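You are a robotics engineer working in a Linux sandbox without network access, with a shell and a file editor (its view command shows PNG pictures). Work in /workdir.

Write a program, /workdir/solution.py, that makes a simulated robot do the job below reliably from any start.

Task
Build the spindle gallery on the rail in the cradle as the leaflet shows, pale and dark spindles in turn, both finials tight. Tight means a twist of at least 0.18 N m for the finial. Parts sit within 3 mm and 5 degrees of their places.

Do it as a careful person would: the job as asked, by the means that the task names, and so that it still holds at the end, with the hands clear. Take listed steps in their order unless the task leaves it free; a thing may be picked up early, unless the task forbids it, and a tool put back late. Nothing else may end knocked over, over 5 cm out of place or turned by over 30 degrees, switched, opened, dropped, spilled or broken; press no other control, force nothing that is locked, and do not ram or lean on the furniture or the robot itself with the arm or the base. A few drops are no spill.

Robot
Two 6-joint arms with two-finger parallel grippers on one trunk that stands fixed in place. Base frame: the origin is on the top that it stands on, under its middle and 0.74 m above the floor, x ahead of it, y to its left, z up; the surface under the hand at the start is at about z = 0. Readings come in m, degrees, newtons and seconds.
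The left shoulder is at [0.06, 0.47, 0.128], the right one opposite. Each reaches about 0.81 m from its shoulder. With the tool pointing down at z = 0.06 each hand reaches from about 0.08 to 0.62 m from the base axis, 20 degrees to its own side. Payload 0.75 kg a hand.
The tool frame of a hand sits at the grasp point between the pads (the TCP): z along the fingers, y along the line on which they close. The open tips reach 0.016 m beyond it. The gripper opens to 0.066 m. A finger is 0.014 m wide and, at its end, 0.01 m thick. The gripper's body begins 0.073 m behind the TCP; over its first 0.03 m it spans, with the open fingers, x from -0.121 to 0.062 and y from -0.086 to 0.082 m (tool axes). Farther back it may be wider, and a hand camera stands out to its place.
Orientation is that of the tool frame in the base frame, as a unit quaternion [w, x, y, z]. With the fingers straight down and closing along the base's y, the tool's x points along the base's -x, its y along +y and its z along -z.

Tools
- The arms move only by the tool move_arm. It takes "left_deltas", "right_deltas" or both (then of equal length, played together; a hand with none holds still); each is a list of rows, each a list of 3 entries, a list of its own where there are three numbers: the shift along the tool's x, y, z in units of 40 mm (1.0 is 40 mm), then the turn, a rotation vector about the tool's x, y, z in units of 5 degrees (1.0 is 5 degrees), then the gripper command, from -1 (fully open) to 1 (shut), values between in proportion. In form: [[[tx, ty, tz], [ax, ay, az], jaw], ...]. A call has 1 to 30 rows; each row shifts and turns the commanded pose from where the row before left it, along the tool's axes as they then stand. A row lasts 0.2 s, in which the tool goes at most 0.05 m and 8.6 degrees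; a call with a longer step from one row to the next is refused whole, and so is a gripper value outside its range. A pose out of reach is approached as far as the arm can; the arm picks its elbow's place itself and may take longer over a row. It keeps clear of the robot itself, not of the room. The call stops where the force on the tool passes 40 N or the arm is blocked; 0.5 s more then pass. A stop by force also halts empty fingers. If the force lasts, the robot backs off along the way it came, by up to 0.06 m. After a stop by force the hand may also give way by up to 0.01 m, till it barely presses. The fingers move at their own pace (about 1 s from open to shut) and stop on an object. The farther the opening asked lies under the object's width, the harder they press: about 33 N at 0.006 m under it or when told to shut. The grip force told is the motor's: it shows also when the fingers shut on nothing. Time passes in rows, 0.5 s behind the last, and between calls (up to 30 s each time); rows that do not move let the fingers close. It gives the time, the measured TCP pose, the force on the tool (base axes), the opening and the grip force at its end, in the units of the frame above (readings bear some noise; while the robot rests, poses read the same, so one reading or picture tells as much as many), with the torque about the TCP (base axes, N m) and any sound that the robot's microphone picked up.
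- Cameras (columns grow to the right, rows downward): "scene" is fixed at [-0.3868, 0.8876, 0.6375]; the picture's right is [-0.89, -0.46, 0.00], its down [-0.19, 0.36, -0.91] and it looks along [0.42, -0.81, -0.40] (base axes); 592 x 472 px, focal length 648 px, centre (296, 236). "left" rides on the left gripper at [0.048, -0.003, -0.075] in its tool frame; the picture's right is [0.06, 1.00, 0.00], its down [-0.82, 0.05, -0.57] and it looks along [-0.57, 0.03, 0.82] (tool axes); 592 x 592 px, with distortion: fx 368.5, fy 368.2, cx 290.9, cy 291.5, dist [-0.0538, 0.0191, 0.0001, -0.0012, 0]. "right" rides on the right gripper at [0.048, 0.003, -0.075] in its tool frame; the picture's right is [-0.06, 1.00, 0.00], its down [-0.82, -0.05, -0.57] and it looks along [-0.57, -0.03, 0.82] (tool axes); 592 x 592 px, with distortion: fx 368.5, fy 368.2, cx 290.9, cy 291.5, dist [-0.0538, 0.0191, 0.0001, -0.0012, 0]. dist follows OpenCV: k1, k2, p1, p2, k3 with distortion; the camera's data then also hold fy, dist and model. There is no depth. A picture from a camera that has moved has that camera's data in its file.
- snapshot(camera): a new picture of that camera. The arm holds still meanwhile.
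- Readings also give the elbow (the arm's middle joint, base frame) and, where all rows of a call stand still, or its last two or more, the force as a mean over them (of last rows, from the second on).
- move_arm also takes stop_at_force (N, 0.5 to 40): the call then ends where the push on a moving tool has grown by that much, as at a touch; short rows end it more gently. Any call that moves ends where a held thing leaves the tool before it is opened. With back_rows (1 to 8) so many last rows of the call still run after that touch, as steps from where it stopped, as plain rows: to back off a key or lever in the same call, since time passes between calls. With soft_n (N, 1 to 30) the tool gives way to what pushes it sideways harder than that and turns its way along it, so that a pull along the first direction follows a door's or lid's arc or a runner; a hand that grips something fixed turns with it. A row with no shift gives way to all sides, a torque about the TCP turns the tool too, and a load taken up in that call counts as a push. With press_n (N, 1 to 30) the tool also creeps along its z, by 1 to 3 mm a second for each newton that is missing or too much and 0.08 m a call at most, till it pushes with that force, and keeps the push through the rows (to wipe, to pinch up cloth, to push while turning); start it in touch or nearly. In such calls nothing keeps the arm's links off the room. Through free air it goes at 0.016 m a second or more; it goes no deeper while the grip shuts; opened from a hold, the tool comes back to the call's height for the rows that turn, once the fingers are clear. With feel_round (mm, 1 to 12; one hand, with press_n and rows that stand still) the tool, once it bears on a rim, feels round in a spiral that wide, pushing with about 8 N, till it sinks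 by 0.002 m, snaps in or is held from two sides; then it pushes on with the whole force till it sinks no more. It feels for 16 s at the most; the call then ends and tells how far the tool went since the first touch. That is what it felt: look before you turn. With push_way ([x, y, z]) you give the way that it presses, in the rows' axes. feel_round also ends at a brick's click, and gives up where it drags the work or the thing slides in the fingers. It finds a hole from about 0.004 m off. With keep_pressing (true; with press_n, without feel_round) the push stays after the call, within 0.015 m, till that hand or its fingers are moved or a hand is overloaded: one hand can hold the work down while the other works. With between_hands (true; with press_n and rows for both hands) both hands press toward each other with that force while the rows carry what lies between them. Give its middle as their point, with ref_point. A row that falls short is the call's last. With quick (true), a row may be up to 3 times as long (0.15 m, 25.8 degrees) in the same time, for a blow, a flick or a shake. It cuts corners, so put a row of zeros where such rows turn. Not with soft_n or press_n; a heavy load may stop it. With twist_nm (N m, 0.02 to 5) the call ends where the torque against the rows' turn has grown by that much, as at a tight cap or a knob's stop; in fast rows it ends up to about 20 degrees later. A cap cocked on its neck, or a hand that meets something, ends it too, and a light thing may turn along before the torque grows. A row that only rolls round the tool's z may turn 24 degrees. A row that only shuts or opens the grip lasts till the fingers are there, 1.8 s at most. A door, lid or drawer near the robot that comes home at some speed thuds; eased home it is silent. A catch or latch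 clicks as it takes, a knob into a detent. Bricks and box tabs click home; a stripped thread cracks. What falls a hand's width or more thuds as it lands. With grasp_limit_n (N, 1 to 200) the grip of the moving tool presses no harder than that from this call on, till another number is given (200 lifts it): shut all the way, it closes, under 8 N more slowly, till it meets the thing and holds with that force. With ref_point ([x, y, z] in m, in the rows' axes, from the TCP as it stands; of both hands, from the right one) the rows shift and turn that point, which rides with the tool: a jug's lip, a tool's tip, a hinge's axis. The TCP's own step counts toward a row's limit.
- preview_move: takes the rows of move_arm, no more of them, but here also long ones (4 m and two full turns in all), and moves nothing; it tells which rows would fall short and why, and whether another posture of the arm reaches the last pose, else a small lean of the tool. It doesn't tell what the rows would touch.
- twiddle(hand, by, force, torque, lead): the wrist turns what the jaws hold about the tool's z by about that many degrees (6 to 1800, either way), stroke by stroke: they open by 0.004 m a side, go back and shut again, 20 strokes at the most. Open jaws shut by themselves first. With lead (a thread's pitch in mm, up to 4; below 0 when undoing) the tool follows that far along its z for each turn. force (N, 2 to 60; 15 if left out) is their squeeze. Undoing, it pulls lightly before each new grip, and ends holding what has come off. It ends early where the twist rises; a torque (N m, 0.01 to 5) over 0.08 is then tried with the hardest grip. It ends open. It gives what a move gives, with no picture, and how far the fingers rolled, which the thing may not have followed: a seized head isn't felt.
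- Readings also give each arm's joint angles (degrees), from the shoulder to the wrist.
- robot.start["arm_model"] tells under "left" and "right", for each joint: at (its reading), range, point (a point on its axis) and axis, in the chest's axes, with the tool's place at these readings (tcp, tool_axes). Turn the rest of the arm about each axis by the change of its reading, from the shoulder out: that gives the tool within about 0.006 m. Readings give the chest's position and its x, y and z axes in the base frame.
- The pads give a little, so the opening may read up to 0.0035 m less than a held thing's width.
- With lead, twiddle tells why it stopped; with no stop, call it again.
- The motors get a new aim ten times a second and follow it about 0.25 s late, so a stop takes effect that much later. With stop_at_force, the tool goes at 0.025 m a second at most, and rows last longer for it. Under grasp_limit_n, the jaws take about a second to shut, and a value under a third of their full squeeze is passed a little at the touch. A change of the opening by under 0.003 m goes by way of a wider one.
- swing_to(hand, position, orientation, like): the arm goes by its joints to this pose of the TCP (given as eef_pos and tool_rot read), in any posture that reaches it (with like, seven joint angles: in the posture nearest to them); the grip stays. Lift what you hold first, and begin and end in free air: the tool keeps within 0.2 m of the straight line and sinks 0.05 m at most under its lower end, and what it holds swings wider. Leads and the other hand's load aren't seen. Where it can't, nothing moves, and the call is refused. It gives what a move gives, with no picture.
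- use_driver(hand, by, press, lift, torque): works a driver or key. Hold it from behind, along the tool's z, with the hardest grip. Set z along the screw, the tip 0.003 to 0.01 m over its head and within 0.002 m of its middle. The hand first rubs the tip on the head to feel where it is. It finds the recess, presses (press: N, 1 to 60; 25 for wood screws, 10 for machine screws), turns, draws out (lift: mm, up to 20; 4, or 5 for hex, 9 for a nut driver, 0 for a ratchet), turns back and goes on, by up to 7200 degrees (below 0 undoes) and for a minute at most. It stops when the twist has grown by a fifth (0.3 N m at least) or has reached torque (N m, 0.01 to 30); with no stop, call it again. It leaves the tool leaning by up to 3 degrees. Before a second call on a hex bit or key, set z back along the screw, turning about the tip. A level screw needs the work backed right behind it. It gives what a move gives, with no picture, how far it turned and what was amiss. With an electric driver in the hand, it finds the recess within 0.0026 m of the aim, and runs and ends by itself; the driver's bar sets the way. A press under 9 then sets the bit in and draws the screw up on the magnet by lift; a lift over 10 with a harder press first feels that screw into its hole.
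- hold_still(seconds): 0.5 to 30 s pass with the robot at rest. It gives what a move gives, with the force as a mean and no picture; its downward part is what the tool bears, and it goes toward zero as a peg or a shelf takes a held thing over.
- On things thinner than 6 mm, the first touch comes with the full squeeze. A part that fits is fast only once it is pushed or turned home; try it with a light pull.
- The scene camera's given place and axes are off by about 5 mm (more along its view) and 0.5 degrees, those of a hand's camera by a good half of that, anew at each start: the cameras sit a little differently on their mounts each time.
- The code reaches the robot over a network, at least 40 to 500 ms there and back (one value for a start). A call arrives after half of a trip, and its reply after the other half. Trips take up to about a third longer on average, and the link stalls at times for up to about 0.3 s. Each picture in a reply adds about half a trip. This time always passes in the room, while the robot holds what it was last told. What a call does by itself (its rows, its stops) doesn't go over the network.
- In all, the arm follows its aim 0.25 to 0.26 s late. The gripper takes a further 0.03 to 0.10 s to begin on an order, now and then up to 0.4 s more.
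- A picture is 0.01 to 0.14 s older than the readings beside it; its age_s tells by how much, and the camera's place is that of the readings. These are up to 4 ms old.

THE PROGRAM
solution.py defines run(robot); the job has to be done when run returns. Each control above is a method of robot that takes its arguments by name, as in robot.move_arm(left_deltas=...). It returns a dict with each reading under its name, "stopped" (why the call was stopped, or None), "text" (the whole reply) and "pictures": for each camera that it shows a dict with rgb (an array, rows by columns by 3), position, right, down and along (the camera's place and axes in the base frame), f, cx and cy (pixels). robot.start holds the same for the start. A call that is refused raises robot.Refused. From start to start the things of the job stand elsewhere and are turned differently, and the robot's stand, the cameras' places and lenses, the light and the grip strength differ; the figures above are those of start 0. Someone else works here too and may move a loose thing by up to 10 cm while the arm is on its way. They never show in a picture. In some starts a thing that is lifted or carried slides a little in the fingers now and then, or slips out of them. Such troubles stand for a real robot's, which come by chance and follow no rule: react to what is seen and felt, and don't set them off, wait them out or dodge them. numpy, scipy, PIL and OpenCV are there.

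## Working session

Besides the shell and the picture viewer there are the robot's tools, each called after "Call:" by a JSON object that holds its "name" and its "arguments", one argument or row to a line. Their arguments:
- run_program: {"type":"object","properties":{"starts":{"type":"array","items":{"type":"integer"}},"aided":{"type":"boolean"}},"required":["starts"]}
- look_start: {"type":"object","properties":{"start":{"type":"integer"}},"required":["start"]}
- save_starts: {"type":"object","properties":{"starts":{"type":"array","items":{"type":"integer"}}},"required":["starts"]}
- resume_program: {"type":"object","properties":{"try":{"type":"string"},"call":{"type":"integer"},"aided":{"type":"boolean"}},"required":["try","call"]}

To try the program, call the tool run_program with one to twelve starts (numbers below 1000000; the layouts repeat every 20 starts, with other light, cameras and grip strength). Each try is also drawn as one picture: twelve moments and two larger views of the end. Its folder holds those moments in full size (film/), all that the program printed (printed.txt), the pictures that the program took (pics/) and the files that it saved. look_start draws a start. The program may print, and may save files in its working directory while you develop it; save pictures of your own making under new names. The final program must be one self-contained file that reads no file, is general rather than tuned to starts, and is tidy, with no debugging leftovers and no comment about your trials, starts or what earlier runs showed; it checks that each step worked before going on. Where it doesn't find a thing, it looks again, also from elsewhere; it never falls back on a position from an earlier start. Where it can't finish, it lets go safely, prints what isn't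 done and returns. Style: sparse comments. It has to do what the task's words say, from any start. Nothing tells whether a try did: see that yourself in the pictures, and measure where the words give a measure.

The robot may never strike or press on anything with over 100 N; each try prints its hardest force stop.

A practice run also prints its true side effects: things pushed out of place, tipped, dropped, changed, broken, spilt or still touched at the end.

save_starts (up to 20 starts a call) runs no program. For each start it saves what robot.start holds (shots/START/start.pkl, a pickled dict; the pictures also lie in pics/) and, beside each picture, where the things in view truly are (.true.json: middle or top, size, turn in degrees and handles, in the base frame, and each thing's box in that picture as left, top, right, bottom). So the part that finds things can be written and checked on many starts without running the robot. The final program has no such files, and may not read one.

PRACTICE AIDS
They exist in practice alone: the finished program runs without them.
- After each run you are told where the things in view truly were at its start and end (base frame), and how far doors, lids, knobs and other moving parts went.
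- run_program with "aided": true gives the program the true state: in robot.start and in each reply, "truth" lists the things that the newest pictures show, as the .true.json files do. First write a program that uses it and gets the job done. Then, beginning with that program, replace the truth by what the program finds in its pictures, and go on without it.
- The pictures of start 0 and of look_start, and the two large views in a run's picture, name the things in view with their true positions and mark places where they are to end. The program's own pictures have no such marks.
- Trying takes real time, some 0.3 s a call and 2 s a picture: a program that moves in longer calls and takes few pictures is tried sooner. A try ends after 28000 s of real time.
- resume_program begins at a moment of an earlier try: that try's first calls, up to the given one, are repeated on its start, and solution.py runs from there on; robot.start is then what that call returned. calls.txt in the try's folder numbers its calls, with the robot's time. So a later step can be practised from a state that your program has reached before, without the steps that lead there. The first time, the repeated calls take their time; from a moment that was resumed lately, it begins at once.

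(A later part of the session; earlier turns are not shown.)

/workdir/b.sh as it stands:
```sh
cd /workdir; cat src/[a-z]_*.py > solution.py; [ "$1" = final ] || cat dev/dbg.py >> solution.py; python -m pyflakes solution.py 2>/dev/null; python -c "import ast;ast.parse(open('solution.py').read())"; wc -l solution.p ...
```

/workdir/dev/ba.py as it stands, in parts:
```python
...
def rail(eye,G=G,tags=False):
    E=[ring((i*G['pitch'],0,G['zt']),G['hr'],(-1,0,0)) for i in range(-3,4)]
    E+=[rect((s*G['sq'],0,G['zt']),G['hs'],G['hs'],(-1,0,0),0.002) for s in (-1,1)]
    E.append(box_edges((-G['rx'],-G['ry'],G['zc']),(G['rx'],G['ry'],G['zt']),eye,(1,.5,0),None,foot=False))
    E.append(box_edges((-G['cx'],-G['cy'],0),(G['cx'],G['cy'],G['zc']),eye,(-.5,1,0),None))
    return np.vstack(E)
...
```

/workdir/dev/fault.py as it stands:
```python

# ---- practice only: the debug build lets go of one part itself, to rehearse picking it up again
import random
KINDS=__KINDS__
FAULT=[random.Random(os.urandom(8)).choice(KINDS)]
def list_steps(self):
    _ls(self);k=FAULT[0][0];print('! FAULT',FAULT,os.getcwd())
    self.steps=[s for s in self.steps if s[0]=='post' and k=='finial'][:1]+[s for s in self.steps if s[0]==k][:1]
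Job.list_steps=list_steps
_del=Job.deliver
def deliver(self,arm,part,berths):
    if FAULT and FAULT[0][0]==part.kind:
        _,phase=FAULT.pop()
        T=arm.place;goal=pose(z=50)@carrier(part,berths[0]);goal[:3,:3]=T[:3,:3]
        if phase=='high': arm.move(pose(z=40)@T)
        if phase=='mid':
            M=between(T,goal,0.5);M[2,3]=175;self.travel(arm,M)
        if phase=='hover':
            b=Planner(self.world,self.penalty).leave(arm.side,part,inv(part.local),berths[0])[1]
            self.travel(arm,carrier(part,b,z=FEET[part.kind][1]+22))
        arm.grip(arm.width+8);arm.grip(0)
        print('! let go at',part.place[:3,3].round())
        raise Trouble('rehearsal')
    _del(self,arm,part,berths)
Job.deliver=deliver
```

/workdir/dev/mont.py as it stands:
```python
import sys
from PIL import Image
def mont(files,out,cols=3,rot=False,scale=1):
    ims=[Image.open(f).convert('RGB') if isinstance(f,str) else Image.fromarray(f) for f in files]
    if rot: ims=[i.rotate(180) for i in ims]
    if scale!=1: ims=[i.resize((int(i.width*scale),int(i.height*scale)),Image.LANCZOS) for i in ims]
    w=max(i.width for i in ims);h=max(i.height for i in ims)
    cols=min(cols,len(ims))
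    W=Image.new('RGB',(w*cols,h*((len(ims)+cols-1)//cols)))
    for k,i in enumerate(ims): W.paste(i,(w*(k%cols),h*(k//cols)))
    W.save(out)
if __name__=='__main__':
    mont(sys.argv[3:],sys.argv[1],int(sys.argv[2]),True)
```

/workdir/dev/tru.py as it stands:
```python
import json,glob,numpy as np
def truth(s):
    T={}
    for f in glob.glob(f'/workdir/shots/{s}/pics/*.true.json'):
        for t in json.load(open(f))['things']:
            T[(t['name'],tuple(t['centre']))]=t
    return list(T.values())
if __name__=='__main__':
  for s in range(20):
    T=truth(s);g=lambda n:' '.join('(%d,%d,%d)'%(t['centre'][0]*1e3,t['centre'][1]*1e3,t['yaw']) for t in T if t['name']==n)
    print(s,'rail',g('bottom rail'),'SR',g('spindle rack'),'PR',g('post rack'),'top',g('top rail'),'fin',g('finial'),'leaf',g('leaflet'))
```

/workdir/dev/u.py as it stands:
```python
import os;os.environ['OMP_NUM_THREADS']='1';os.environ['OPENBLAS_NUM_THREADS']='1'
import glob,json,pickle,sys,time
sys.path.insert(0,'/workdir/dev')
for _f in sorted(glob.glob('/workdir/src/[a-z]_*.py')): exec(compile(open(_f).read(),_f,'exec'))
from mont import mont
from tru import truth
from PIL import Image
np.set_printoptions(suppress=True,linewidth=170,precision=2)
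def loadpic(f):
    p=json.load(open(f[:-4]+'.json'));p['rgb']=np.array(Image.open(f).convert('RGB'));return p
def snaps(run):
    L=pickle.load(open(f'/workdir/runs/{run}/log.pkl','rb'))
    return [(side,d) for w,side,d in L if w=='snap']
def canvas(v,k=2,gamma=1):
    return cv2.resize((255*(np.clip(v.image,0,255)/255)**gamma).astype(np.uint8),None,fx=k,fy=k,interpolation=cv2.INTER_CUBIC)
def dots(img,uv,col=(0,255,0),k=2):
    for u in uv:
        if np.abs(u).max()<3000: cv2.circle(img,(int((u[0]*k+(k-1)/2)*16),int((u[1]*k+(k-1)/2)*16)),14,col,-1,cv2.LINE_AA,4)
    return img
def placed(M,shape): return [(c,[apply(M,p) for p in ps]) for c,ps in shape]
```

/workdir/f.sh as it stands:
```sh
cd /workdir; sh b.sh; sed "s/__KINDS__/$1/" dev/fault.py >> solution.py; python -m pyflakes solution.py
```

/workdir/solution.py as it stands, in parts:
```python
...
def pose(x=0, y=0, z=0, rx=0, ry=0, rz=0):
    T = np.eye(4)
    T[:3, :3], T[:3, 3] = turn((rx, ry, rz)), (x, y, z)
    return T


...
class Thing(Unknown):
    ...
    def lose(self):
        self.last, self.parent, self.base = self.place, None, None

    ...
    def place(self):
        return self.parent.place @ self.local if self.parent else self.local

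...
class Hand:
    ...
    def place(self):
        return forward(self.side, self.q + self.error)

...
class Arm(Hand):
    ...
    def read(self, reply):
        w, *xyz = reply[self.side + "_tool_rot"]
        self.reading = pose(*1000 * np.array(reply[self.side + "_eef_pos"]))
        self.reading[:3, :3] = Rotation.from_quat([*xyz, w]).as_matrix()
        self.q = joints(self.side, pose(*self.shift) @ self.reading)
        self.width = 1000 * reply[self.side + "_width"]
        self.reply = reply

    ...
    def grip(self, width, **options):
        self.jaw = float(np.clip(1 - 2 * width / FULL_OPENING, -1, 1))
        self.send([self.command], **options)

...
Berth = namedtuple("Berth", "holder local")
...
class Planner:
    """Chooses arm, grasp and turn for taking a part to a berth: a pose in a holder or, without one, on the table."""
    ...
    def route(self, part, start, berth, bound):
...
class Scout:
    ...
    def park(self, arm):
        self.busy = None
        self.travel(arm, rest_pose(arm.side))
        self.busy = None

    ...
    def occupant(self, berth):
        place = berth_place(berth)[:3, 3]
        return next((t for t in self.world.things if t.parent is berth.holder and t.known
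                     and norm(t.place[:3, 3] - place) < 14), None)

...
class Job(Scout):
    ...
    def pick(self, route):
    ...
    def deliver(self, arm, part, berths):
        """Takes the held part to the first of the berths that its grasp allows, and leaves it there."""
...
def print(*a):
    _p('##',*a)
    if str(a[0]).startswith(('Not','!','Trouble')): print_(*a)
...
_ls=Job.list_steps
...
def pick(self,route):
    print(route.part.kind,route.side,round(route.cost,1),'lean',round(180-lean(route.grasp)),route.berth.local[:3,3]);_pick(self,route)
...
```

```bash
cd /workdir; python - <<'E'
exec(open('/workdir/dev/u.py').read())
for s in range(20):
    print(s,[(round(t['centre'][0]*1e3),round(t['centre'][1]*1e3)) for t in truth(s) if t['name']=='finial'],end='; ')
E
cat > dev/rear.py <<'EOF'

# ---- practice only: the debug build itself leaves a finial in a remote spot and forgets where
SPOTS={0:(-66,-369),1:(-30,-290),2:(150,-560),3:(-40,-200)}
def list_steps(self):
    _ls(self);self.steps=[s for s in self.steps if s[0]=='post'][:1]+[s for s in self.steps if s[0]=='finial'][:1]
Job.list_steps=list_steps
_adv=Job.advance;_ONCE=[1]
def advance(self):
    if self.steps and len(self.done)==1 and _ONCE:
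        _ONCE.pop();import re as _re
        k=int(_re.findall(r'\d+',os.getcwd())[-1])%4 if 'start' in os.getcwd() else int(abs(self.rail.place[0,3]+self.top.place[0,3]))%4
        part,other=self.finials;other.kind='post rack' if 0 else other.kind
        pl=Planner(self.world,self.penalty)
        for j in range(4):
            spot=SPOTS[(k+j)%4];r=pl.route(part,part.place,Berth(None,pose(*spot,18)),np.inf)
            print('! spot',spot,r.side,r.cost)
            if r.side: break
        self.pick(r);self.deliver(self.arms[r.side],part,[r.berth])
        print('! left at',part.place[:3,3].round())
        self.park(self.busy);part.lose();part.last=pose(100,-300,18)
        _plan=Planner.plan
        Planner.plan=lambda s,parts,*a:_plan(s,[p for p in parts if p is not other],*a)
        return
    if self.steps and len(self.done)==1 and self.occupant(self.steps[1][1]):
        print('! finial on stud');self.arms[self.busy.side].grip(48);self.steps=self.steps[:1];return
    _adv(self)
Job.advance=advance
EOF
sh b.sh; cat dev/rear.py >> solution.py; python -m pyflakes solution.py
```

```text
0 [(57, -258), (124, -104)]; 1 [(351, -261), (380, -339)]; 2 [(221, -450), (168, -274)]; 3 [(153, -108), (500, -363)]; 4 [(181, -166), (428, -401)]; 5 [(154, -250), (165, -103)]; 6 [(20, -287), (284, -465)]; 7 [(274, -390)]; 8 [(523, -223)]; 9 [(191, -207), (192, -83)]; 10 [(242, -81), (173, -188)]; 11 [(329, -338), (2, -321)]; 12 [(329, -442)]; 13 [(146, -283)]; 14 [(31, -331), (367, -249)]; 15 [(362, -40), (4, -304)]; 16 [(121, -109), (134, -308)]; 17 [(200, -25), (136, -260)]; 18 [(345, -217), (435, -311)]; 19 [(215, -114), (272, -145)]; 1665 solution.py
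python3.13: No module named pyflakes
```

Call:
{"name": "run_program", "arguments": {
  "starts": [100,101,102,103,104,115]
}}

```text
start 100: the program ran to its end; ended at 292 s after 257 calls; force stops 0; side effects: none; picture: runs/034_start100/film.png
truly, at the start (base frame, m): top rail middle [0.324, -0.176, 0.008], turned -102.0 degrees; pale spindle middle [0.158, 0.213, 0.047], turned -65.0 degrees; dark spindle middle [0.188, 0.147, 0.047], turned -65.0 degrees; pale spindle middle [0.173, 0.18, 0.047], turned -65.0 degrees; dark spindle middle [0.203, 0.114, 0.047], turned -65.0 degrees; pale spindle middle [0.239, 0.17, 0.047], turned -65.0 degrees; dark spindle middle [0.209, 0.236, 0.047], turned -65.0 degrees; pale spindle middle [0.224, 0.203, 0.047], turned -65.0 degrees; corner post middle [0.218, -0.329, 0.054], turned -125.0 degrees; corner post middle [0.177, -0.386, 0.054], turned -125.0 degrees; finial middle [0.057, -0.258, 0.018], turned 67.0 degrees; finial middle [0.124, -0.104, 0.018], turned -138.0 degrees; bottom rail middle [0.24, -0.088, 0.018], turned -90.0 degrees; leaflet middle [0.512, -0.12, 0.133], turned -90.0 degrees; spindle rack middle [0.206, 0.175, 0.01], turned -65.0 degrees; post rack middle [0.197, -0.357, 0.01], turned -125.0 degrees
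truly, at the end (base frame, m): top rail middle [0.324, -0.176, 0.008], turned -102.0 degrees; pale spindle middle [0.158, 0.213, 0.047], turned -65.0 degrees; dark spindle middle [0.188, 0.147, 0.047], turned -65.0 degrees; pale spindle middle [0.173, 0.18, 0.047], turned -65.0 degrees; dark spindle middle [0.203, 0.114, 0.047], turned -65.0 degrees; pale spindle middle [0.239, 0.17, 0.047], turned -65.0 degrees; dark spindle middle [0.209, 0.236, 0.047], turned -65.0 degrees; pale spindle middle [0.224, 0.203, 0.047], turned -65.0 degrees; corner post middle [0.24, 0.04, 0.062], turned -91.0 degrees; corner post middle [0.177, -0.386, 0.054], turned -125.0 degrees; finial middle [0.057, -0.258, 0.018], turned 67.0 degrees; finial middle [0.24, 0.04, 0.123], turned -27.0 degrees; post rack middle [0.197, -0.358, 0.01], turned -125.0 degrees; spindle rack middle [0.206, 0.175, 0.01], turned -65.0 degrees; guide disc middle [0.31, -0.818, 0.006], turned -90.0 degrees; leaflet middle [0.512, -0.12, 0.133], turned -90.0 degrees
! spot (-66, -369) right 1.6588954483578005
! left at [ -65. -368.   18.]
! finial on stud
real 424 cpu 56 looks 46

start 101: the program ran to its end; ended at 258 s after 133 calls; force stops 0; side effects: none; picture: runs/034_start101/film.png
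truly, at the start (base frame, m): top rail middle [0.319, -0.037, 0.008], turned -91.0 degrees; pale spindle middle [0.202, 0.267, 0.047], turned -57.0 degrees; dark spindle middle [0.242, 0.207, 0.047], turned -57.0 degrees; pale spindle middle [0.222, 0.237, 0.047], turned -57.0 degrees; dark spindle middle [0.261, 0.177, 0.047], turned -57.0 degrees; pale spindle middle [0.289, 0.238, 0.047], turned -57.0 degrees; dark spindle middle [0.249, 0.298, 0.047], turned -57.0 degrees; pale spindle middle [0.269, 0.268, 0.047], turned -57.0 degrees; corner post middle [0.266, -0.328, 0.054], turned -94.0 degrees; corner post middle [0.261, -0.397, 0.054], turned -94.0 degrees; finial middle [0.352, -0.261, 0.018], turned -21.0 degrees; finial middle [0.38, -0.338, 0.018], turned 8.0 degrees; spindle rack middle [0.255, 0.237, 0.01], turned -57.0 degrees; bottom rail middle [0.24, -0.088, 0.018], turned -90.0 degrees; leaflet middle [0.492, -0.085, 0.133], turned -92.0 degrees; post rack middle [0.263, -0.363, 0.01], turned -94.0 degrees
truly, at the end (base frame, m): top rail middle [0.319, -0.037, 0.008], turned -91.0 degrees; pale spindle middle [0.202, 0.267, 0.047], turned -57.0 degrees; dark spindle middle [0.242, 0.207, 0.047], turned -57.0 degrees; pale spindle middle [0.222, 0.237, 0.047], turned -57.0 degrees; dark spindle middle [0.261, 0.177, 0.047], turned -57.0 degrees; pale spindle middle [0.289, 0.238, 0.047], turned -57.0 degrees; dark spindle middle [0.249, 0.298, 0.047], turned -57.0 degrees; pale spindle middle [0.269, 0.268, 0.047], turned -57.0 degrees; corner post middle [0.265, -0.328, 0.054], turned -95.0 degrees; corner post middle [0.24, 0.04, 0.062], turned -1.0 degrees; finial middle [0.352, -0.261, 0.018], turned -21.0 degrees; finial middle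 [0.24, 0.04, 0.123], turned 60.0 degrees; post rack middle [0.262, -0.363, 0.01], turned -95.0 degrees; spindle rack middle [0.255, 0.237, 0.01], turned -57.0 degrees
! shifted 16 post held 0.83 [-0.  -0.  -2.1  0.1  0.1 -0.2]
! spot (-30, -290) right 2.2367825011481033
! left at [ -31. -289.   18.]
! finial on stud
real 350 cpu 48 looks 46

start 102: the program ran to its end; ended at 200 s after 152 calls; force stops 0; side effects: none; picture: runs/034_start102/film.png
truly, at the start (base frame, m): top rail middle [0.458, -0.118, 0.008], turned -85.0 degrees; pale spindle middle [0.266, 0.274, 0.047], turned -122.0 degrees; dark spindle middle [0.228, 0.213, 0.047], turned -122.0 degrees; pale spindle middle [0.247, 0.244, 0.047], turned -122.0 degrees; dark spindle middle [0.209, 0.183, 0.047], turned -122.0 degrees; pale spindle middle [0.275, 0.184, 0.047], turned -122.0 degrees; dark spindle middle [0.314, 0.244, 0.047], turned -122.0 degrees; pale spindle middle [0.294, 0.214, 0.047], turned -122.0 degrees; corner post middle [0.406, -0.37, 0.054], turned -117.0 degrees; corner post middle [0.374, -0.432, 0.054], turned -117.0 degrees; finial middle [0.221, -0.45, 0.018], turned 32.0 degrees; finial middle [0.168, -0.274, 0.018], turned 161.0 degrees; spindle rack middle [0.261, 0.214, 0.01], turned -122.0 degrees; bottom rail middle [0.34, -0.088, 0.018], turned -90.0 degrees; leaflet middle [0.603, -0.117, 0.133], turned -91.0 degrees; post rack middle [0.39, -0.401, 0.01], turned -117.0 degrees
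truly, at the end (base frame, m): top rail middle [0.458, -0.118, 0.008], turned -85.0 degrees; pale spindle middle [0.266, 0.274, 0.047], turned -122.0 degrees; dark spindle middle [0.228, 0.213, 0.047], turned -122.0 degrees; pale spindle middle [0.247, 0.244, 0.047], turned -122.0 degrees; dark spindle middle [0.209, 0.183, 0.047], turned -122.0 degrees; pale spindle middle [0.275, 0.184, 0.047], turned -122.0 degrees; dark spindle middle [0.314, 0.244, 0.047], turned -122.0 degrees; pale spindle middle [0.294, 0.214, 0.047], turned -122.0 degrees; corner post middle [0.406, -0.37, 0.054], turned -117.0 degrees; corner post middle [0.34, 0.041, 0.062], turned -1.0 degrees; finial middle [0.221, -0.45, 0.018], turned 32.0 degrees; finial middle [0.34, 0.041, 0.123], turned 13.0 degrees; post rack middle [0.39, -0.401, 0.01], turned -117.0 degrees; spindle rack middle [0.261, 0.214, 0.01], turned -122.0 degrees
! shifted 16 post held 0.87 [-0.5 -0.   0.2 -0.1  3.3  0.1]
! spot (150, -560) right 15.666681540815087
Trouble: the right hand fell short
! finial on stud
real 296 cpu 44 looks 40

start 103: the program ran to its end; ended at 223 s after 123 calls; force stops 0; side effects: none; picture: runs/034_start103/film.png
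truly, at the start (base frame, m): top rail middle [0.365, -0.194, 0.008], turned -92.0 degrees; pale spindle middle [0.314, 0.263, 0.047], turned -91.0 degrees; dark spindle middle [0.313, 0.191, 0.047], turned -91.0 degrees; pale spindle middle [0.313, 0.227, 0.047], turned -91.0 degrees; dark spindle middle [0.312, 0.155, 0.047], turned -91.0 degrees; pale spindle middle [0.369, 0.19, 0.047], turned -91.0 degrees; dark spindle middle [0.37, 0.262, 0.047], turned -91.0 degrees; pale spindle middle [0.369, 0.226, 0.047], turned -91.0 degrees; corner post middle [0.288, -0.353, 0.054], turned -116.0 degrees; corner post middle [0.257, -0.416, 0.054], turned -116.0 degrees; finial middle [0.153, -0.108, 0.018], turned -19.0 degrees; finial middle [0.5, -0.364, 0.018], turned 175.0 degrees; spindle rack middle [0.341, 0.209, 0.01], turned -91.0 degrees; bottom rail middle [0.29, -0.088, 0.018], turned -90.0 degrees; leaflet middle [0.523, 0.04, 0.133], turned -86.0 degrees; post rack middle [0.272, -0.385, 0.01], turned -116.0 degrees
truly, at the end (base frame, m): top rail middle [0.365, -0.194, 0.008], turned -92.0 degrees; pale spindle middle [0.314, 0.263, 0.047], turned -91.0 degrees; dark spindle middle [0.313, 0.191, 0.047], turned -91.0 degrees; pale spindle middle [0.313, 0.227, 0.047], turned -91.0 degrees; dark spindle middle [0.312, 0.155, 0.047], turned -91.0 degrees; pale spindle middle [0.369, 0.19, 0.047], turned -91.0 degrees; dark spindle middle [0.37, 0.262, 0.047], turned -91.0 degrees; pale spindle middle [0.369, 0.226, 0.047], turned -91.0 degrees; corner post middle [0.29, 0.04, 0.062], turned -91.0 degrees; corner post middle [0.256, -0.416, 0.054], turned -115.0 degrees; finial middle [0.29, 0.04, 0.123], turned -160.0 degrees; finial middle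 [0.5, -0.364, 0.018], turned 175.0 degrees; post rack middle [0.271, -0.385, 0.01], turned -115.0 degrees; spindle rack middle [0.341, 0.209, 0.01], turned -91.0 degrees
! shifted 14 post held 0.98 [ 0.1 -0.  -0.6 -0.2  0.7  0.2]
! spot (-40, -200) right 0.004748886204449576
! left at [ -41. -199.   18.]
! finial on stud
real 310 cpu 49 looks 44

start 104: the program ran to its end; ended at 309 s after 301 calls; force stops 0; side effects: none; picture: runs/034_start104/film.png
truly, at the start (base frame, m): top rail middle [0.389, -0.061, 0.008], turned -92.0 degrees; pale spindle middle [0.204, 0.305, 0.047], turned -51.0 degrees; dark spindle middle [0.249, 0.249, 0.047], turned -51.0 degrees; pale spindle middle [0.226, 0.277, 0.047], turned -51.0 degrees; dark spindle middle [0.271, 0.221, 0.047], turned -51.0 degrees; pale spindle middle [0.292, 0.284, 0.047], turned -51.0 degrees; dark spindle middle [0.247, 0.34, 0.047], turned -51.0 degrees; pale spindle middle [0.27, 0.312, 0.047], turned -51.0 degrees; corner post middle [0.2, -0.299, 0.054], turned -59.0 degrees; corner post middle [0.236, -0.359, 0.054], turned -59.0 degrees; finial middle [0.181, -0.166, 0.018], turned 109.0 degrees; finial middle [0.428, -0.401, 0.018], turned -25.0 degrees; bottom rail middle [0.29, -0.038, 0.018], turned -90.0 degrees; spindle rack middle [0.259, 0.28, 0.01], turned -51.0 degrees; leaflet middle [0.539, -0.035, 0.133], turned -94.0 degrees; post rack middle [0.218, -0.329, 0.01], turned -59.0 degrees
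truly, at the end (base frame, m): top rail middle [0.389, -0.061, 0.008], turned -92.0 degrees; pale spindle middle [0.204, 0.305, 0.047], turned -51.0 degrees; dark spindle middle [0.249, 0.249, 0.047], turned -51.0 degrees; pale spindle middle [0.226, 0.277, 0.047], turned -51.0 degrees; dark spindle middle [0.271, 0.221, 0.047], turned -51.0 degrees; pale spindle middle [0.292, 0.284, 0.047], turned -51.0 degrees; dark spindle middle [0.247, 0.34, 0.047], turned -51.0 degrees; pale spindle middle [0.27, 0.312, 0.047], turned -51.0 degrees; corner post middle [0.29, 0.09, 0.062], turned 0.0 degrees; finial middle [0.29, 0.09, 0.123], turned -22.0 degrees; finial middle [0.428, -0.401, 0.018], turned -25.0 degrees; post rack middle [0.217, -0.328, 0.01], turned -60.0 degrees; spindle rack middle [0.259, 0.28, 0.01], turned -51.0 degrees; guide disc middle [0.36, -0.768, 0.006], turned -90.0 degrees
! spot (-66, -369) right 4.061942992228516
! shifted 25 finial held 0.8 [ 0.5 -0.1 -1.   0.2  0.7  0. ]
! left at [ -64. -370.   18.]
! finial on stud
real 445 cpu 59 looks 47

start 115: the program ran to its end; ended at 244 s after 133 calls; force stops 0; side effects: none; picture: runs/034_start115/film.png
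truly, at the start (base frame, m): top rail middle [0.129, -0.033, 0.008], turned -85.0 degrees; pale spindle middle [0.063, 0.29, 0.047], turned -56.0 degrees; dark spindle middle [0.103, 0.23, 0.047], turned -56.0 degrees; pale spindle middle [0.083, 0.26, 0.047], turned -56.0 degrees; dark spindle middle [0.123, 0.2, 0.047], turned -56.0 degrees; pale spindle middle [0.15, 0.261, 0.047], turned -56.0 degrees; dark spindle middle [0.109, 0.321, 0.047], turned -56.0 degrees; pale spindle middle [0.129, 0.291, 0.047], turned -56.0 degrees; corner post middle [0.19, -0.282, 0.054], turned -79.0 degrees; corner post middle [0.203, -0.351, 0.054], turned -79.0 degrees; finial middle [0.362, -0.04, 0.018], turned 172.0 degrees; finial middle [0.004, -0.304, 0.018], turned 172.0 degrees; bottom rail middle [0.24, -0.038, 0.018], turned -90.0 degrees; leaflet middle [0.506, 0.074, 0.133], turned -91.0 degrees; spindle rack middle [0.116, 0.261, 0.01], turned -56.0 degrees; post rack middle [0.197, -0.317, 0.01], turned -79.0 degrees
truly, at the end (base frame, m): top rail middle [0.129, -0.033, 0.008], turned -85.0 degrees; pale spindle middle [0.063, 0.29, 0.047], turned -56.0 degrees; dark spindle middle [0.103, 0.23, 0.047], turned -56.0 degrees; pale spindle middle [0.083, 0.26, 0.047], turned -56.0 degrees; dark spindle middle [0.123, 0.2, 0.047], turned -56.0 degrees; pale spindle middle [0.15, 0.261, 0.047], turned -56.0 degrees; dark spindle middle [0.109, 0.321, 0.047], turned -56.0 degrees; pale spindle middle [0.129, 0.291, 0.047], turned -56.0 degrees; corner post middle [0.189, -0.282, 0.054], turned -79.0 degrees; corner post middle [0.24, 0.09, 0.062], turned -1.0 degrees; finial middle [0.24, 0.09, 0.123], turned 3.0 degrees; finial middle [0.004, -0.304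, 0.018], turned 172.0 degrees; post rack middle [0.196, -0.317, 0.01], turned -79.0 degrees; spindle rack middle [0.116, 0.261, 0.01], turned -56.0 degrees; guide disc middle [0.31, -0.768, 0.006], turned -90.0 degrees
! spot (-40, -200) right 0.761413666223375
! left at [ -40. -200.   18.]
! finial on stud
real 346 cpu 53 looks 47
```

```bash
cd /workdir; for f in $(grep -l FAULT runs/*/printed.txt); do echo "$(dirname $f | cut -c6-) $(grep -o "FAULT \[.*\]" $f) $(grep -c Trouble $f) $(grep "Not done" $f | head -1) $(grep '^## [a-z]* \(left\|right\)' $(dirname $f)/dbg.txt | awk '{printf "%s/%s ",$2,$6}')"; done | cut -c1-170
```

```text
017_start100 FAULT [('finial', 'low')] 1  post/0 finial/0 finial/0 finial/0 
017_start101 FAULT [('dark', 'hover')] 1  dark/30 
017_start102 FAULT [('dark', 'high')] 1  dark/35 dark/55 
017_start103 FAULT [('pale', 'low')] 1  pale/40 pale/40 
017_start104 FAULT [('dark', 'mid')] 7 Not done: dark dark/20 
017_start105 FAULT [('finial', 'low')] 1  post/15 finial/0 finial/0 finial/0 
017_start106 FAULT [('pale', 'high')] 7 Not done: pale pale/20 
017_start107 FAULT [('post', 'hover')] 2  post/35 post/35 post/35 
017_start108 FAULT [('dark', 'low')] 3  dark/25 dark/25 dark/25 dark/25 
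017_start109 FAULT [('finial', 'mid')] 1  post/35 finial/0 finial/0 finial/0 
017_start110 FAULT [('finial', 'mid')] 3  post/20 finial/0 finial/0 finial/0 finial/0 finial/0 
017_start111 FAULT [('finial', 'mid')] 1  post/0 finial/0 finial/0 
```

```bash
cd /workdir; python - <<'E'
s=open('dev/fault.py').read()
s=s.replace("FAULT=[random.Random(os.urandom(8)).choice(KINDS)]","FAULT=[KINDS[int(re.findall(r'\\d+',os.getcwd())[-1])%len(KINDS)] if 'start' in os.getcwd() else random.Random(os.urandom(8)).choice(KINDS)]")
open('dev/fault.py','w').write(s)
E
grep FAULT runs/017_start100/printed.txt; sh f.sh "[('post','high'),('post','mid'),('finial','hover'),('finial','high'),('pale','high'),('dark','mid'),('pale','mid'),('dark','high'),('post','mid'),('pale','hover')]" 2>&1 | head -1
```

```text
! FAULT [('finial', 'low')] /workdir/runs/017_start100
1665 solution.py
```

Call:
{"name": "run_program", "arguments": {
  "starts": [100,101,102,103,104,105,106,107,108,109]
}}

```text
start 100: the program ran to its end; ended at 151 s after 80 calls; force stops 0; side effects: none; picture: runs/035_start100/film.png
truly, at the start (base frame, m): top rail middle [0.324, -0.176, 0.008], turned -102.0 degrees; pale spindle middle [0.158, 0.213, 0.047], turned -65.0 degrees; dark spindle middle [0.188, 0.147, 0.047], turned -65.0 degrees; pale spindle middle [0.173, 0.18, 0.047], turned -65.0 degrees; dark spindle middle [0.203, 0.114, 0.047], turned -65.0 degrees; pale spindle middle [0.239, 0.17, 0.047], turned -65.0 degrees; dark spindle middle [0.209, 0.236, 0.047], turned -65.0 degrees; pale spindle middle [0.224, 0.203, 0.047], turned -65.0 degrees; corner post middle [0.218, -0.329, 0.054], turned -125.0 degrees; corner post middle [0.177, -0.386, 0.054], turned -125.0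 degrees; finial middle [0.057, -0.258, 0.018], turned 67.0 degrees; finial middle [0.124, -0.104, 0.018], turned -138.0 degrees; bottom rail middle [0.24, -0.088, 0.018], turned -90.0 degrees; leaflet middle [0.512, -0.12, 0.133], turned -90.0 degrees; spindle rack middle [0.206, 0.175, 0.01], turned -65.0 degrees; post rack middle [0.197, -0.357, 0.01], turned -125.0 degrees
truly, at the end (base frame, m): top rail middle [0.324, -0.176, 0.008], turned -102.0 degrees; pale spindle middle [0.158, 0.213, 0.047], turned -65.0 degrees; dark spindle middle [0.188, 0.147, 0.047], turned -65.0 degrees; pale spindle middle [0.173, 0.18, 0.047], turned -65.0 degrees; dark spindle middle [0.203, 0.114, 0.047], turned -65.0 degrees; pale spindle middle [0.239, 0.17, 0.047], turned -65.0 degrees; dark spindle middle [0.209, 0.236, 0.047], turned -65.0 degrees; pale spindle middle [0.224, 0.203, 0.047], turned -65.0 degrees; corner post middle [0.216, -0.33, 0.054], turned -127.0 degrees; corner post middle [0.24, 0.04, 0.062], turned -90.0 degrees; finial middle [0.057, -0.258, 0.018], turned 67.0 degrees; finial middle [0.124, -0.104, 0.018], turned -138.0 degrees; post rack middle [0.195, -0.358, 0.01], turned -127.0 degrees; spindle rack middle [0.206, 0.175, 0.01], turned -65.0 degrees; leaflet middle [0.512, -0.12, 0.133], turned -90.0 degrees; guide disc middle [0.31, -0.818, 0.006], turned -90.0 degrees
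! FAULT [('post', 'high')] /workdir/runs/035_start100
! let go at [ 214. -322.  140.]
Trouble: rehearsal
real 356 cpu 49 looks 26

start 101: the program ran to its end; ended at 173 s after 80 calls; force stops 0; side effects: none; picture: runs/035_start101/film.png
truly, at the start (base frame, m): top rail middle [0.319, -0.037, 0.008], turned -91.0 degrees; pale spindle middle [0.202, 0.267, 0.047], turned -57.0 degrees; dark spindle middle [0.242, 0.207, 0.047], turned -57.0 degrees; pale spindle middle [0.222, 0.237, 0.047], turned -57.0 degrees; dark spindle middle [0.261, 0.177, 0.047], turned -57.0 degrees; pale spindle middle [0.289, 0.238, 0.047], turned -57.0 degrees; dark spindle middle [0.249, 0.298, 0.047], turned -57.0 degrees; pale spindle middle [0.269, 0.268, 0.047], turned -57.0 degrees; corner post middle [0.266, -0.328, 0.054], turned -94.0 degrees; corner post middle [0.261, -0.397, 0.054], turned -94.0 degrees; finial middle [0.352, -0.261, 0.018], turned -21.0 degrees; finial middle [0.38, -0.338, 0.018], turned 8.0 degrees; spindle rack middle [0.255, 0.237, 0.01], turned -57.0 degrees; bottom rail middle [0.24, -0.088, 0.018], turned -90.0 degrees; leaflet middle [0.492, -0.085, 0.133], turned -92.0 degrees; post rack middle [0.263, -0.363, 0.01], turned -94.0 degrees
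truly, at the end (base frame, m): top rail middle [0.319, -0.037, 0.008], turned -91.0 degrees; pale spindle middle [0.202, 0.267, 0.047], turned -57.0 degrees; dark spindle middle [0.242, 0.207, 0.047], turned -57.0 degrees; pale spindle middle [0.222, 0.237, 0.047], turned -57.0 degrees; dark spindle middle [0.261, 0.177, 0.047], turned -57.0 degrees; pale spindle middle [0.289, 0.238, 0.047], turned -57.0 degrees; dark spindle middle [0.249, 0.298, 0.047], turned -57.0 degrees; pale spindle middle [0.269, 0.268, 0.047], turned -57.0 degrees; corner post middle [0.24, 0.039, 0.062], turned 0.0 degrees; corner post middle [0.313, -0.183, 0.028], turned -92.0 degrees; finial middle [0.352, -0.261, 0.018], turned -21.0 degrees; finial middle [0.38, -0.338, 0.018], turned 8.0 degrees; post rack middle [0.262, -0.363, 0.01], turned -94.0 degrees; spindle rack middle [0.255, 0.237, 0.01], turned -57.0 degrees; guide disc middle [0.31, -0.818, 0.006], turned -90.0 degrees
! FAULT [('post', 'mid')] /workdir/runs/035_start101
! let go at [ 246. -180.  163.]
Trouble: rehearsal
real 401 cpu 61 looks 29

start 102: the program ran to its end; ended at 313 s after 175 calls; force stops 0; side effects: none; picture: runs/035_start102/film.png
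truly, at the start (base frame, m): top rail middle [0.458, -0.118, 0.008], turned -85.0 degrees; pale spindle middle [0.266, 0.274, 0.047], turned -122.0 degrees; dark spindle middle [0.228, 0.213, 0.047], turned -122.0 degrees; pale spindle middle [0.247, 0.244, 0.047], turned -122.0 degrees; dark spindle middle [0.209, 0.183, 0.047], turned -122.0 degrees; pale spindle middle [0.275, 0.184, 0.047], turned -122.0 degrees; dark spindle middle [0.314, 0.244, 0.047], turned -122.0 degrees; pale spindle middle [0.294, 0.214, 0.047], turned -122.0 degrees; corner post middle [0.406, -0.37, 0.054], turned -117.0 degrees; corner post middle [0.374, -0.432, 0.054], turned -117.0 degrees; finial middle [0.221, -0.45, 0.018], turned 32.0 degrees; finial middle [0.168, -0.274, 0.018], turned 161.0 degrees; spindle rack middle [0.261, 0.214, 0.01], turned -122.0 degrees; bottom rail middle [0.34, -0.088, 0.018], turned -90.0 degrees; leaflet middle [0.603, -0.117, 0.133], turned -91.0 degrees; post rack middle [0.39, -0.401, 0.01], turned -117.0 degrees
truly, at the end (base frame, m): top rail middle [0.458, -0.118, 0.008], turned -85.0 degrees; pale spindle middle [0.266, 0.274, 0.047], turned -122.0 degrees; dark spindle middle [0.228, 0.213, 0.047], turned -122.0 degrees; pale spindle middle [0.247, 0.244, 0.047], turned -122.0 degrees; dark spindle middle [0.209, 0.183, 0.047], turned -122.0 degrees; pale spindle middle [0.275, 0.184, 0.047], turned -122.0 degrees; dark spindle middle [0.314, 0.244, 0.047], turned -122.0 degrees; pale spindle middle [0.294, 0.214, 0.047], turned -122.0 degrees; corner post middle [0.406, -0.371, 0.054], turned -117.0 degrees; corner post middle [0.34, 0.041, 0.062], turned -1.0 degrees; finial middle [0.221, -0.45, 0.018], turned 32.0 degrees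; finial middle [0.34, 0.041, 0.117], turned -149.0 degrees; post rack middle [0.39, -0.402, 0.01], turned -117.0 degrees; spindle rack middle [0.261, 0.214, 0.01], turned -122.0 degrees
! FAULT [('finial', 'hover')] /workdir/runs/035_start102
! shifted 16 post held 0.81 [ 0.3 -0.  -0.1 -0.2 -3.4  0.4]
! let go at [181.  30.  50.]
Trouble: rehearsal
real 598 cpu 73 looks 57

start 103: the program ran to its end; ended at 333 s after 190 calls; force stops 0; side effects: none; picture: runs/035_start103/film.png
truly, at the start (base frame, m): top rail middle [0.365, -0.194, 0.008], turned -92.0 degrees; pale spindle middle [0.314, 0.263, 0.047], turned -91.0 degrees; dark spindle middle [0.313, 0.191, 0.047], turned -91.0 degrees; pale spindle middle [0.313, 0.227, 0.047], turned -91.0 degrees; dark spindle middle [0.312, 0.155, 0.047], turned -91.0 degrees; pale spindle middle [0.369, 0.19, 0.047], turned -91.0 degrees; dark spindle middle [0.37, 0.262, 0.047], turned -91.0 degrees; pale spindle middle [0.369, 0.226, 0.047], turned -91.0 degrees; corner post middle [0.288, -0.353, 0.054], turned -116.0 degrees; corner post middle [0.257, -0.416, 0.054], turned -116.0 degrees; finial middle [0.153, -0.108, 0.018], turned -19.0 degrees; finial middle [0.5, -0.364, 0.018], turned 175.0 degrees; spindle rack middle [0.341, 0.209, 0.01], turned -91.0 degrees; bottom rail middle [0.29, -0.088, 0.018], turned -90.0 degrees; leaflet middle [0.523, 0.04, 0.133], turned -86.0 degrees; post rack middle [0.272, -0.385, 0.01], turned -116.0 degrees
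truly, at the end (base frame, m): top rail middle [0.365, -0.194, 0.008], turned -92.0 degrees; pale spindle middle [0.314, 0.263, 0.047], turned -91.0 degrees; dark spindle middle [0.313, 0.191, 0.047], turned -91.0 degrees; pale spindle middle [0.313, 0.227, 0.047], turned -91.0 degrees; dark spindle middle [0.312, 0.155, 0.047], turned -91.0 degrees; pale spindle middle [0.369, 0.19, 0.047], turned -91.0 degrees; dark spindle middle [0.37, 0.262, 0.047], turned -91.0 degrees; pale spindle middle [0.369, 0.226, 0.047], turned -91.0 degrees; corner post middle [0.29, 0.04, 0.062], turned -92.0 degrees; corner post middle [0.256, -0.416, 0.054], turned -115.0 degrees; finial middle [0.29, 0.04, 0.117], turned -28.0 degrees; finial middle [0.5, -0.364, 0.018], turned 175.0 degrees; post rack middle [0.27, -0.385, 0.01], turned -115.0 degrees; spindle rack middle [0.341, 0.209, 0.01], turned -91.0 degrees
! FAULT [('finial', 'high')] /workdir/runs/035_start103
! let go at [ 145. -108.  111.]
Trouble: rehearsal
real 646 cpu 77 looks 62

start 104: the program ran to its end; ended at 175 s after 96 calls; force stops 0; side effects: none; picture: runs/035_start104/film.png
truly, at the start (base frame, m): top rail middle [0.389, -0.061, 0.008], turned -92.0 degrees; pale spindle middle [0.204, 0.305, 0.047], turned -51.0 degrees; dark spindle middle [0.249, 0.249, 0.047], turned -51.0 degrees; pale spindle middle [0.226, 0.277, 0.047], turned -51.0 degrees; dark spindle middle [0.271, 0.221, 0.047], turned -51.0 degrees; pale spindle middle [0.292, 0.284, 0.047], turned -51.0 degrees; dark spindle middle [0.247, 0.34, 0.047], turned -51.0 degrees; pale spindle middle [0.27, 0.312, 0.047], turned -51.0 degrees; corner post middle [0.2, -0.299, 0.054], turned -59.0 degrees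; corner post middle [0.236, -0.359, 0.054], turned -59.0 degrees; finial middle [0.181, -0.166, 0.018], turned 109.0 degrees; finial middle [0.428, -0.401, 0.018], turned -25.0 degrees; bottom rail middle [0.29, -0.038, 0.018], turned -90.0 degrees; spindle rack middle [0.259, 0.28, 0.01], turned -51.0 degrees; leaflet middle [0.539, -0.035, 0.133], turned -94.0 degrees; post rack middle [0.218, -0.329, 0.01], turned -59.0 degrees
truly, at the end (base frame, m): top rail middle [0.389, -0.061, 0.008], turned -92.0 degrees; pale spindle middle [0.166, 0.269, 0.014], turned 8.0 degrees; dark spindle middle [0.248, 0.25, 0.047], turned -52.0 degrees; pale spindle middle [0.29, -0.129, 0.055], turned -106.0 degrees; dark spindle middle [0.27, 0.222, 0.047], turned -52.0 degrees; pale spindle middle [0.292, 0.285, 0.047], turned -52.0 degrees; dark spindle middle [0.248, 0.341, 0.047], turned -52.0 degrees; pale spindle middle [0.27, 0.313, 0.047], turned -52.0 degrees; corner post middle [0.2, -0.299, 0.054], turned -59.0 degrees; corner post middle [0.236, -0.359, 0.054], turned -59.0 degrees; finial middle [0.181, -0.166, 0.018], turned 109.0 degrees; finial middle [0.428, -0.401, 0.018], turned -25.0 degrees; post rack middle [0.218, -0.329, 0.01], turned -59.0 degrees; spindle rack middle [0.259, 0.282, 0.01], turned -52.0 degrees; guide disc middle [0.36, -0.768, 0.006], turned -90.0 degrees
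! FAULT [('pale', 'high')] /workdir/runs/035_start104
! let go at [209. 310. 140.]
Trouble: rehearsal
real 409 cpu 65 looks 29

start 105: the program ran to its end; ended at 179 s after 79 calls; force stops 0; side effects: none; picture: runs/035_start105/film.png
truly, at the start (base frame, m): top rail middle [0.435, -0.24, 0.008], turned -101.0 degrees; pale spindle middle [0.369, 0.213, 0.047], turned -67.0 degrees; dark spindle middle [0.397, 0.147, 0.047], turned -67.0 degrees; pale spindle middle [0.383, 0.18, 0.047], turned -67.0 degrees; dark spindle middle [0.411, 0.114, 0.047], turned -67.0 degrees; pale spindle middle [0.448, 0.169, 0.047], turned -67.0 degrees; dark spindle middle [0.42, 0.235, 0.047], turned -67.0 degrees; pale spindle middle [0.434, 0.202, 0.047], turned -67.0 degrees; corner post middle [0.289, -0.364, 0.054], turned -70.0 degrees; corner post middle [0.313, -0.43, 0.054], turned -70.0 degrees; finial middle [0.153, -0.251, 0.018], turned -112.0 degrees; finial middle [0.165, -0.103, 0.018], turned -31.0 degrees; spindle rack middle [0.416, 0.174, 0.01], turned -67.0 degrees; bottom rail middle [0.34, -0.088, 0.018], turned -90.0 degrees; post rack middle [0.301, -0.397, 0.01], turned -70.0 degrees; leaflet middle [0.608, -0.106, 0.133], turned -92.0 degrees
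truly, at the end (base frame, m): top rail middle [0.435, -0.24, 0.008], turned -101.0 degrees; pale spindle middle [0.368, 0.212, 0.047], turned -66.0 degrees; dark spindle middle [0.397, 0.146, 0.047], turned -66.0 degrees; pale spindle middle [0.382, 0.179, 0.047], turned -66.0 degrees; dark spindle middle [0.34, -0.148, 0.055], turned -164.0 degrees; pale spindle middle [0.448, 0.169, 0.047], turned -66.0 degrees; dark spindle middle [0.451, 0.032, 0.007], turned -92.0 degrees; pale spindle middle [0.433, 0.202, 0.047], turned -66.0 degrees; corner post middle [0.289, -0.364, 0.054], turned -70.0 degrees; corner post middle [0.313, -0.43, 0.054], turned -70.0 degrees; finial middle [0.153, -0.251, 0.018], turned -112.0 degrees; finial middle [0.165, -0.103, 0.018], turned -31.0 degrees; post rack middle [0.301, -0.397, 0.01], turned -70.0 degrees; spindle rack middle [0.415, 0.174, 0.01], turned -66.0 degrees
! FAULT [('dark', 'mid')] /workdir/runs/035_start105
! let go at [372.  35. 166.]
Trouble: rehearsal
real 393 cpu 65 looks 29

start 106: the program ran to its end; ended at 2077 s after 491 calls; force stops 0; side effects: none; picture: runs/035_start106/film.png
truly, at the start (base frame, m): top rail middle [0.292, -0.083, 0.008], turned -106.0 degrees; pale spindle middle [0.06, 0.341, 0.047], turned -98.0 degrees; dark spindle middle [0.05, 0.269, 0.047], turned -98.0 degrees; pale spindle middle [0.055, 0.305, 0.047], turned -98.0 degrees; dark spindle middle [0.045, 0.234, 0.047], turned -98.0 degrees; pale spindle middle [0.105, 0.262, 0.047], turned -98.0 degrees; dark spindle middle [0.115, 0.333, 0.047], turned -98.0 degrees; pale spindle middle [0.11, 0.297, 0.047], turned -98.0 degrees; corner post middle [0.181, -0.276, 0.054], turned -85.0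 degrees; corner post middle [0.186, -0.346, 0.054], turned -85.0 degrees; finial middle [0.019, -0.287, 0.018], turned 35.0 degrees; finial middle [0.284, -0.466, 0.018], turned 27.0 degrees; leaflet middle [0.462, -0.062, 0.133], turned -89.0 degrees; bottom rail middle [0.19, -0.038, 0.018], turned -90.0 degrees; spindle rack middle [0.08, 0.283, 0.01], turned -98.0 degrees; post rack middle [0.184, -0.311, 0.01], turned -85.0 degrees
truly, at the end (base frame, m): top rail middle [0.292, -0.083, 0.008], turned -106.0 degrees; pale spindle middle [0.06, 0.341, 0.047], turned -98.0 degrees; dark spindle middle [0.05, 0.269, 0.047], turned -98.0 degrees; pale spindle middle [0.055, 0.305, 0.047], turned -98.0 degrees; dark spindle middle [0.045, 0.234, 0.047], turned -98.0 degrees; pale spindle middle [0.145, 0.06, 0.038], turned -79.0 degrees; dark spindle middle [0.115, 0.333, 0.047], turned -98.0 degrees; pale spindle middle [0.11, 0.297, 0.047], turned -98.0 degrees; corner post middle [0.181, -0.276, 0.054], turned -85.0 degrees; corner post middle [0.186, -0.346, 0.054], turned -85.0 degrees; finial middle [0.019, -0.287, 0.018], turned 35.0 degrees; finial middle [0.284, -0.466, 0.018], turned 27.0 degrees; post rack middle [0.184, -0.311, 0.01], turned -85.0 degrees; spindle rack middle [0.08, 0.283, 0.01], turned -98.0 degrees
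! FAULT [('pale', 'mid')] /workdir/runs/035_start106
! let go at [152.  60. 160.]
Trouble: rehearsal
Trouble: the pale is nowhere to be seen
Trouble: the pale is nowhere to be seen
Trouble: the pale is nowhere to be seen
Trouble: the pale is nowhere to be seen
Trouble: the pale is nowhere to be seen
Trouble: the pale is nowhere to be seen
Not done: pale
real 3052 cpu 1166 looks 176

start 107: the program ran to its end; ended at 1650 s after 423 calls; force stops 0; side effects: none; picture: runs/035_start107/film.png
truly, at the start (base frame, m): top rail middle [0.38, 0.059, 0.008], turned -93.0 degrees; pale spindle middle [0.239, 0.402, 0.047], turned -89.0 degrees; dark spindle middle [0.24, 0.33, 0.047], turned -89.0 degrees; pale spindle middle [0.239, 0.366, 0.047], turned -89.0 degrees; dark spindle middle [0.24, 0.294, 0.047], turned -89.0 degrees; pale spindle middle [0.296, 0.331, 0.047], turned -89.0 degrees; dark spindle middle [0.295, 0.403, 0.047], turned -89.0 degrees; pale spindle middle [0.295, 0.367, 0.047], turned -89.0 degrees; corner post middle [0.252, -0.218, 0.054], turned -124.0 degrees; corner post middle [0.213, -0.276, 0.054], turned -124.0 degrees; finial middle [0.274, -0.39, 0.018], turned -53.0 degrees; finial middle [0.125, -0.337, 0.018], turned -67.0 degrees; bottom rail middle [0.29, 0.012, 0.018], turned -90.0 degrees; leaflet middle [0.538, -0.065, 0.133], turned -85.0 degrees; post rack middle [0.232, -0.247, 0.01], turned -124.0 degrees; spindle rack middle [0.267, 0.348, 0.01], turned -89.0 degrees
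truly, at the end (base frame, m): top rail middle [0.38, 0.059, 0.008], turned -93.0 degrees; pale spindle middle [0.238, 0.402, 0.047], turned -89.0 degrees; dark spindle middle [0.239, 0.33, 0.047], turned -89.0 degrees; pale spindle middle [0.238, 0.366, 0.047], turned -89.0 degrees; dark spindle middle [0.24, 0.294, 0.047], turned -89.0 degrees; pale spindle middle [0.295, 0.331, 0.047], turned -89.0 degrees; dark spindle middle [0.258, 0.392, 0.026], turned 113.0 degrees; pale spindle middle [0.294, 0.367, 0.047], turned -89.0 degrees; corner post middle [0.252, -0.218, 0.054], turned -124.0 degrees; corner post middle [0.213, -0.276, 0.054], turned -124.0 degrees; finial middle [0.274, -0.39, 0.018], turned -53.0 degrees; finial middle [0.125, -0.337, 0.018], turned -67.0 degrees; spindle rack middle [0.267, 0.348, 0.01], turned -89.0 degrees; post rack middle [0.232, -0.247, 0.01], turned -124.0 degrees; guide disc middle [0.36, -0.718, 0.006], turned -90.0 degrees; rubber drum middle [0.36, -0.818, 0.025], turned -90.0 degrees
! FAULT [('dark', 'high')] /workdir/runs/035_start107
! let go at [296. 398. 138.]
Trouble: rehearsal
Trouble: the dark is nowhere to be seen
Trouble: the dark is nowhere to be seen
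Trouble: the dark is nowhere to be seen
Trouble: the dark is nowhere to be seen
Trouble: the dark is nowhere to be seen
Trouble: the dark is nowhere to be seen
Not done: dark
real 2500 cpu 885 looks 177

start 108: the program ran to its end; ended at 477 s after 157 calls; force stops 0; side effects: none; picture: runs/035_start108/film.png
truly, at the start (base frame, m): top rail middle [0.375, -0.046, 0.008], turned -86.0 degrees; pale spindle middle [0.283, 0.3, 0.047], turned -88.0 degrees; dark spindle middle [0.285, 0.228, 0.047], turned -88.0 degrees; pale spindle middle [0.284, 0.264, 0.047], turned -88.0 degrees; dark spindle middle [0.286, 0.192, 0.047], turned -88.0 degrees; pale spindle middle [0.341, 0.23, 0.047], turned -88.0 degrees; dark spindle middle [0.339, 0.302, 0.047], turned -88.0 degrees; pale spindle middle [0.34, 0.266, 0.047], turned -88.0 degrees; corner post middle [0.237, -0.296, 0.054], turned -87.0 degrees; corner post middle [0.241, -0.366, 0.054], turned -87.0 degrees; finial middle [0.523, -0.223, 0.018], turned -44.0 degrees; finial middle [0.069, -0.137, 0.018], turned 175.0 degrees; spindle rack middle [0.312, 0.247, 0.01], turned -88.0 degrees; bottom rail middle [0.29, -0.038, 0.018], turned -90.0 degrees; leaflet middle [0.526, 0.069, 0.133], turned -89.0 degrees; post rack middle [0.239, -0.331, 0.01], turned -87.0 degrees
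truly, at the end (base frame, m): top rail middle [0.375, -0.046, 0.008], turned -86.0 degrees; pale spindle middle [0.283, 0.3, 0.047], turned -88.0 degrees; dark spindle middle [0.285, 0.228, 0.047], turned -88.0 degrees; pale spindle middle [0.284, 0.264, 0.047], turned -88.0 degrees; dark spindle middle [0.286, 0.192, 0.047], turned -88.0 degrees; pale spindle middle [0.341, 0.23, 0.047], turned -88.0 degrees; dark spindle middle [0.339, 0.302, 0.047], turned -88.0 degrees; pale spindle middle [0.34, 0.266, 0.047], turned -88.0 degrees; corner post middle [0.29, 0.09, 0.062], turned 0.0 degrees; corner post middle [0.155, -0.11, 0.011], turned 49.0 degrees; finial middle [0.523, -0.223, 0.018], turned -44.0 degrees; finial middle [0.069, -0.137, 0.018], turned 175.0 degrees; post rack middle [0.239, -0.332, 0.01], turned -87.0 degrees; spindle rack middle [0.312, 0.247, 0.01], turned -88.0 degrees; guide disc middle [0.36, -0.768, 0.006], turned -90.0 degrees
! FAULT [('post', 'mid')] /workdir/runs/035_start108
! let go at [ 266. -140.  163.]
Trouble: rehearsal
Trouble: the post is nowhere to be seen
real 836 cpu 222 looks 55

start 109: the program ran to its end; ended at 146 s after 53 calls; force stops 0; side effects: none; picture: runs/035_start109/film.png
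truly, at the start (base frame, m): top rail middle [0.123, 0.194, 0.008], turned 68.0 degrees; pale spindle middle [0.323, 0.327, 0.047], turned -93.0 degrees; dark spindle middle [0.319, 0.255, 0.047], turned -93.0 degrees; pale spindle middle [0.321, 0.291, 0.047], turned -93.0 degrees; dark spindle middle [0.317, 0.219, 0.047], turned -93.0 degrees; pale spindle middle [0.375, 0.252, 0.047], turned -93.0 degrees; dark spindle middle [0.379, 0.324, 0.047], turned -93.0 degrees; pale spindle middle [0.377, 0.288, 0.047], turned -93.0 degrees; corner post middle [0.393, -0.205, 0.054], turned -87.0 degrees; corner post middle [0.397, -0.275, 0.054], turned -87.0 degrees; finial middle [0.191, -0.207, 0.018], turned 64.0 degrees; finial middle [0.192, -0.083, 0.018], turned 42.0 degrees; bottom rail middle [0.29, 0.012, 0.018], turned -90.0 degrees; leaflet middle [0.529, 0.064, 0.133], turned -86.0 degrees; post rack middle [0.395, -0.24, 0.01], turned -87.0 degrees; spindle rack middle [0.348, 0.272, 0.01], turned -93.0 degrees
truly, at the end (base frame, m): top rail middle [0.123, 0.194, 0.008], turned 68.0 degrees; pale spindle middle [0.29, -0.077, 0.055], turned 137.0 degrees; dark spindle middle [0.318, 0.255, 0.047], turned -92.0 degrees; pale spindle middle [0.32, 0.291, 0.047], turned -92.0 degrees; dark spindle middle [0.317, 0.219, 0.047], turned -92.0 degrees; pale spindle middle [0.374, 0.252, 0.047], turned -92.0 degrees; dark spindle middle [0.377, 0.324, 0.047], turned -93.0 degrees; pale spindle middle [0.376, 0.288, 0.047], turned -92.0 degrees; corner post middle [0.393, -0.205, 0.054], turned -87.0 degrees; corner post middle [0.397, -0.275, 0.054], turned -87.0 degrees; finial middle [0.191, -0.207, 0.018], turned 64.0 degrees; finial middle [0.192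, -0.083, 0.018], turned 42.0 degrees; spindle rack middle [0.347, 0.271, 0.01], turned -92.0 degrees; post rack middle [0.395, -0.24, 0.01], turned -87.0 degrees; guide disc middle [0.36, -0.718, 0.006], turned -90.0 degrees; rubber drum middle [0.36, -0.818, 0.025], turned -90.0 degrees
! FAULT [('pale', 'hover')] /workdir/runs/035_start109
! let go at [286. -78.  86.]
Trouble: rehearsal
! shifted 16 pale held 0.37 [ 0. -0. -7.  0. -0. -0.]
! shifted 18 pale held 0.83 [ -0.7  -0.4 -21.9  -1.2   3.4  -0. ]
! shifted 19 pale held 0.8 [ 1.8  0.1 -0.1  0.2 -2.7  0. ]
real 363 cpu 58 looks 20
```

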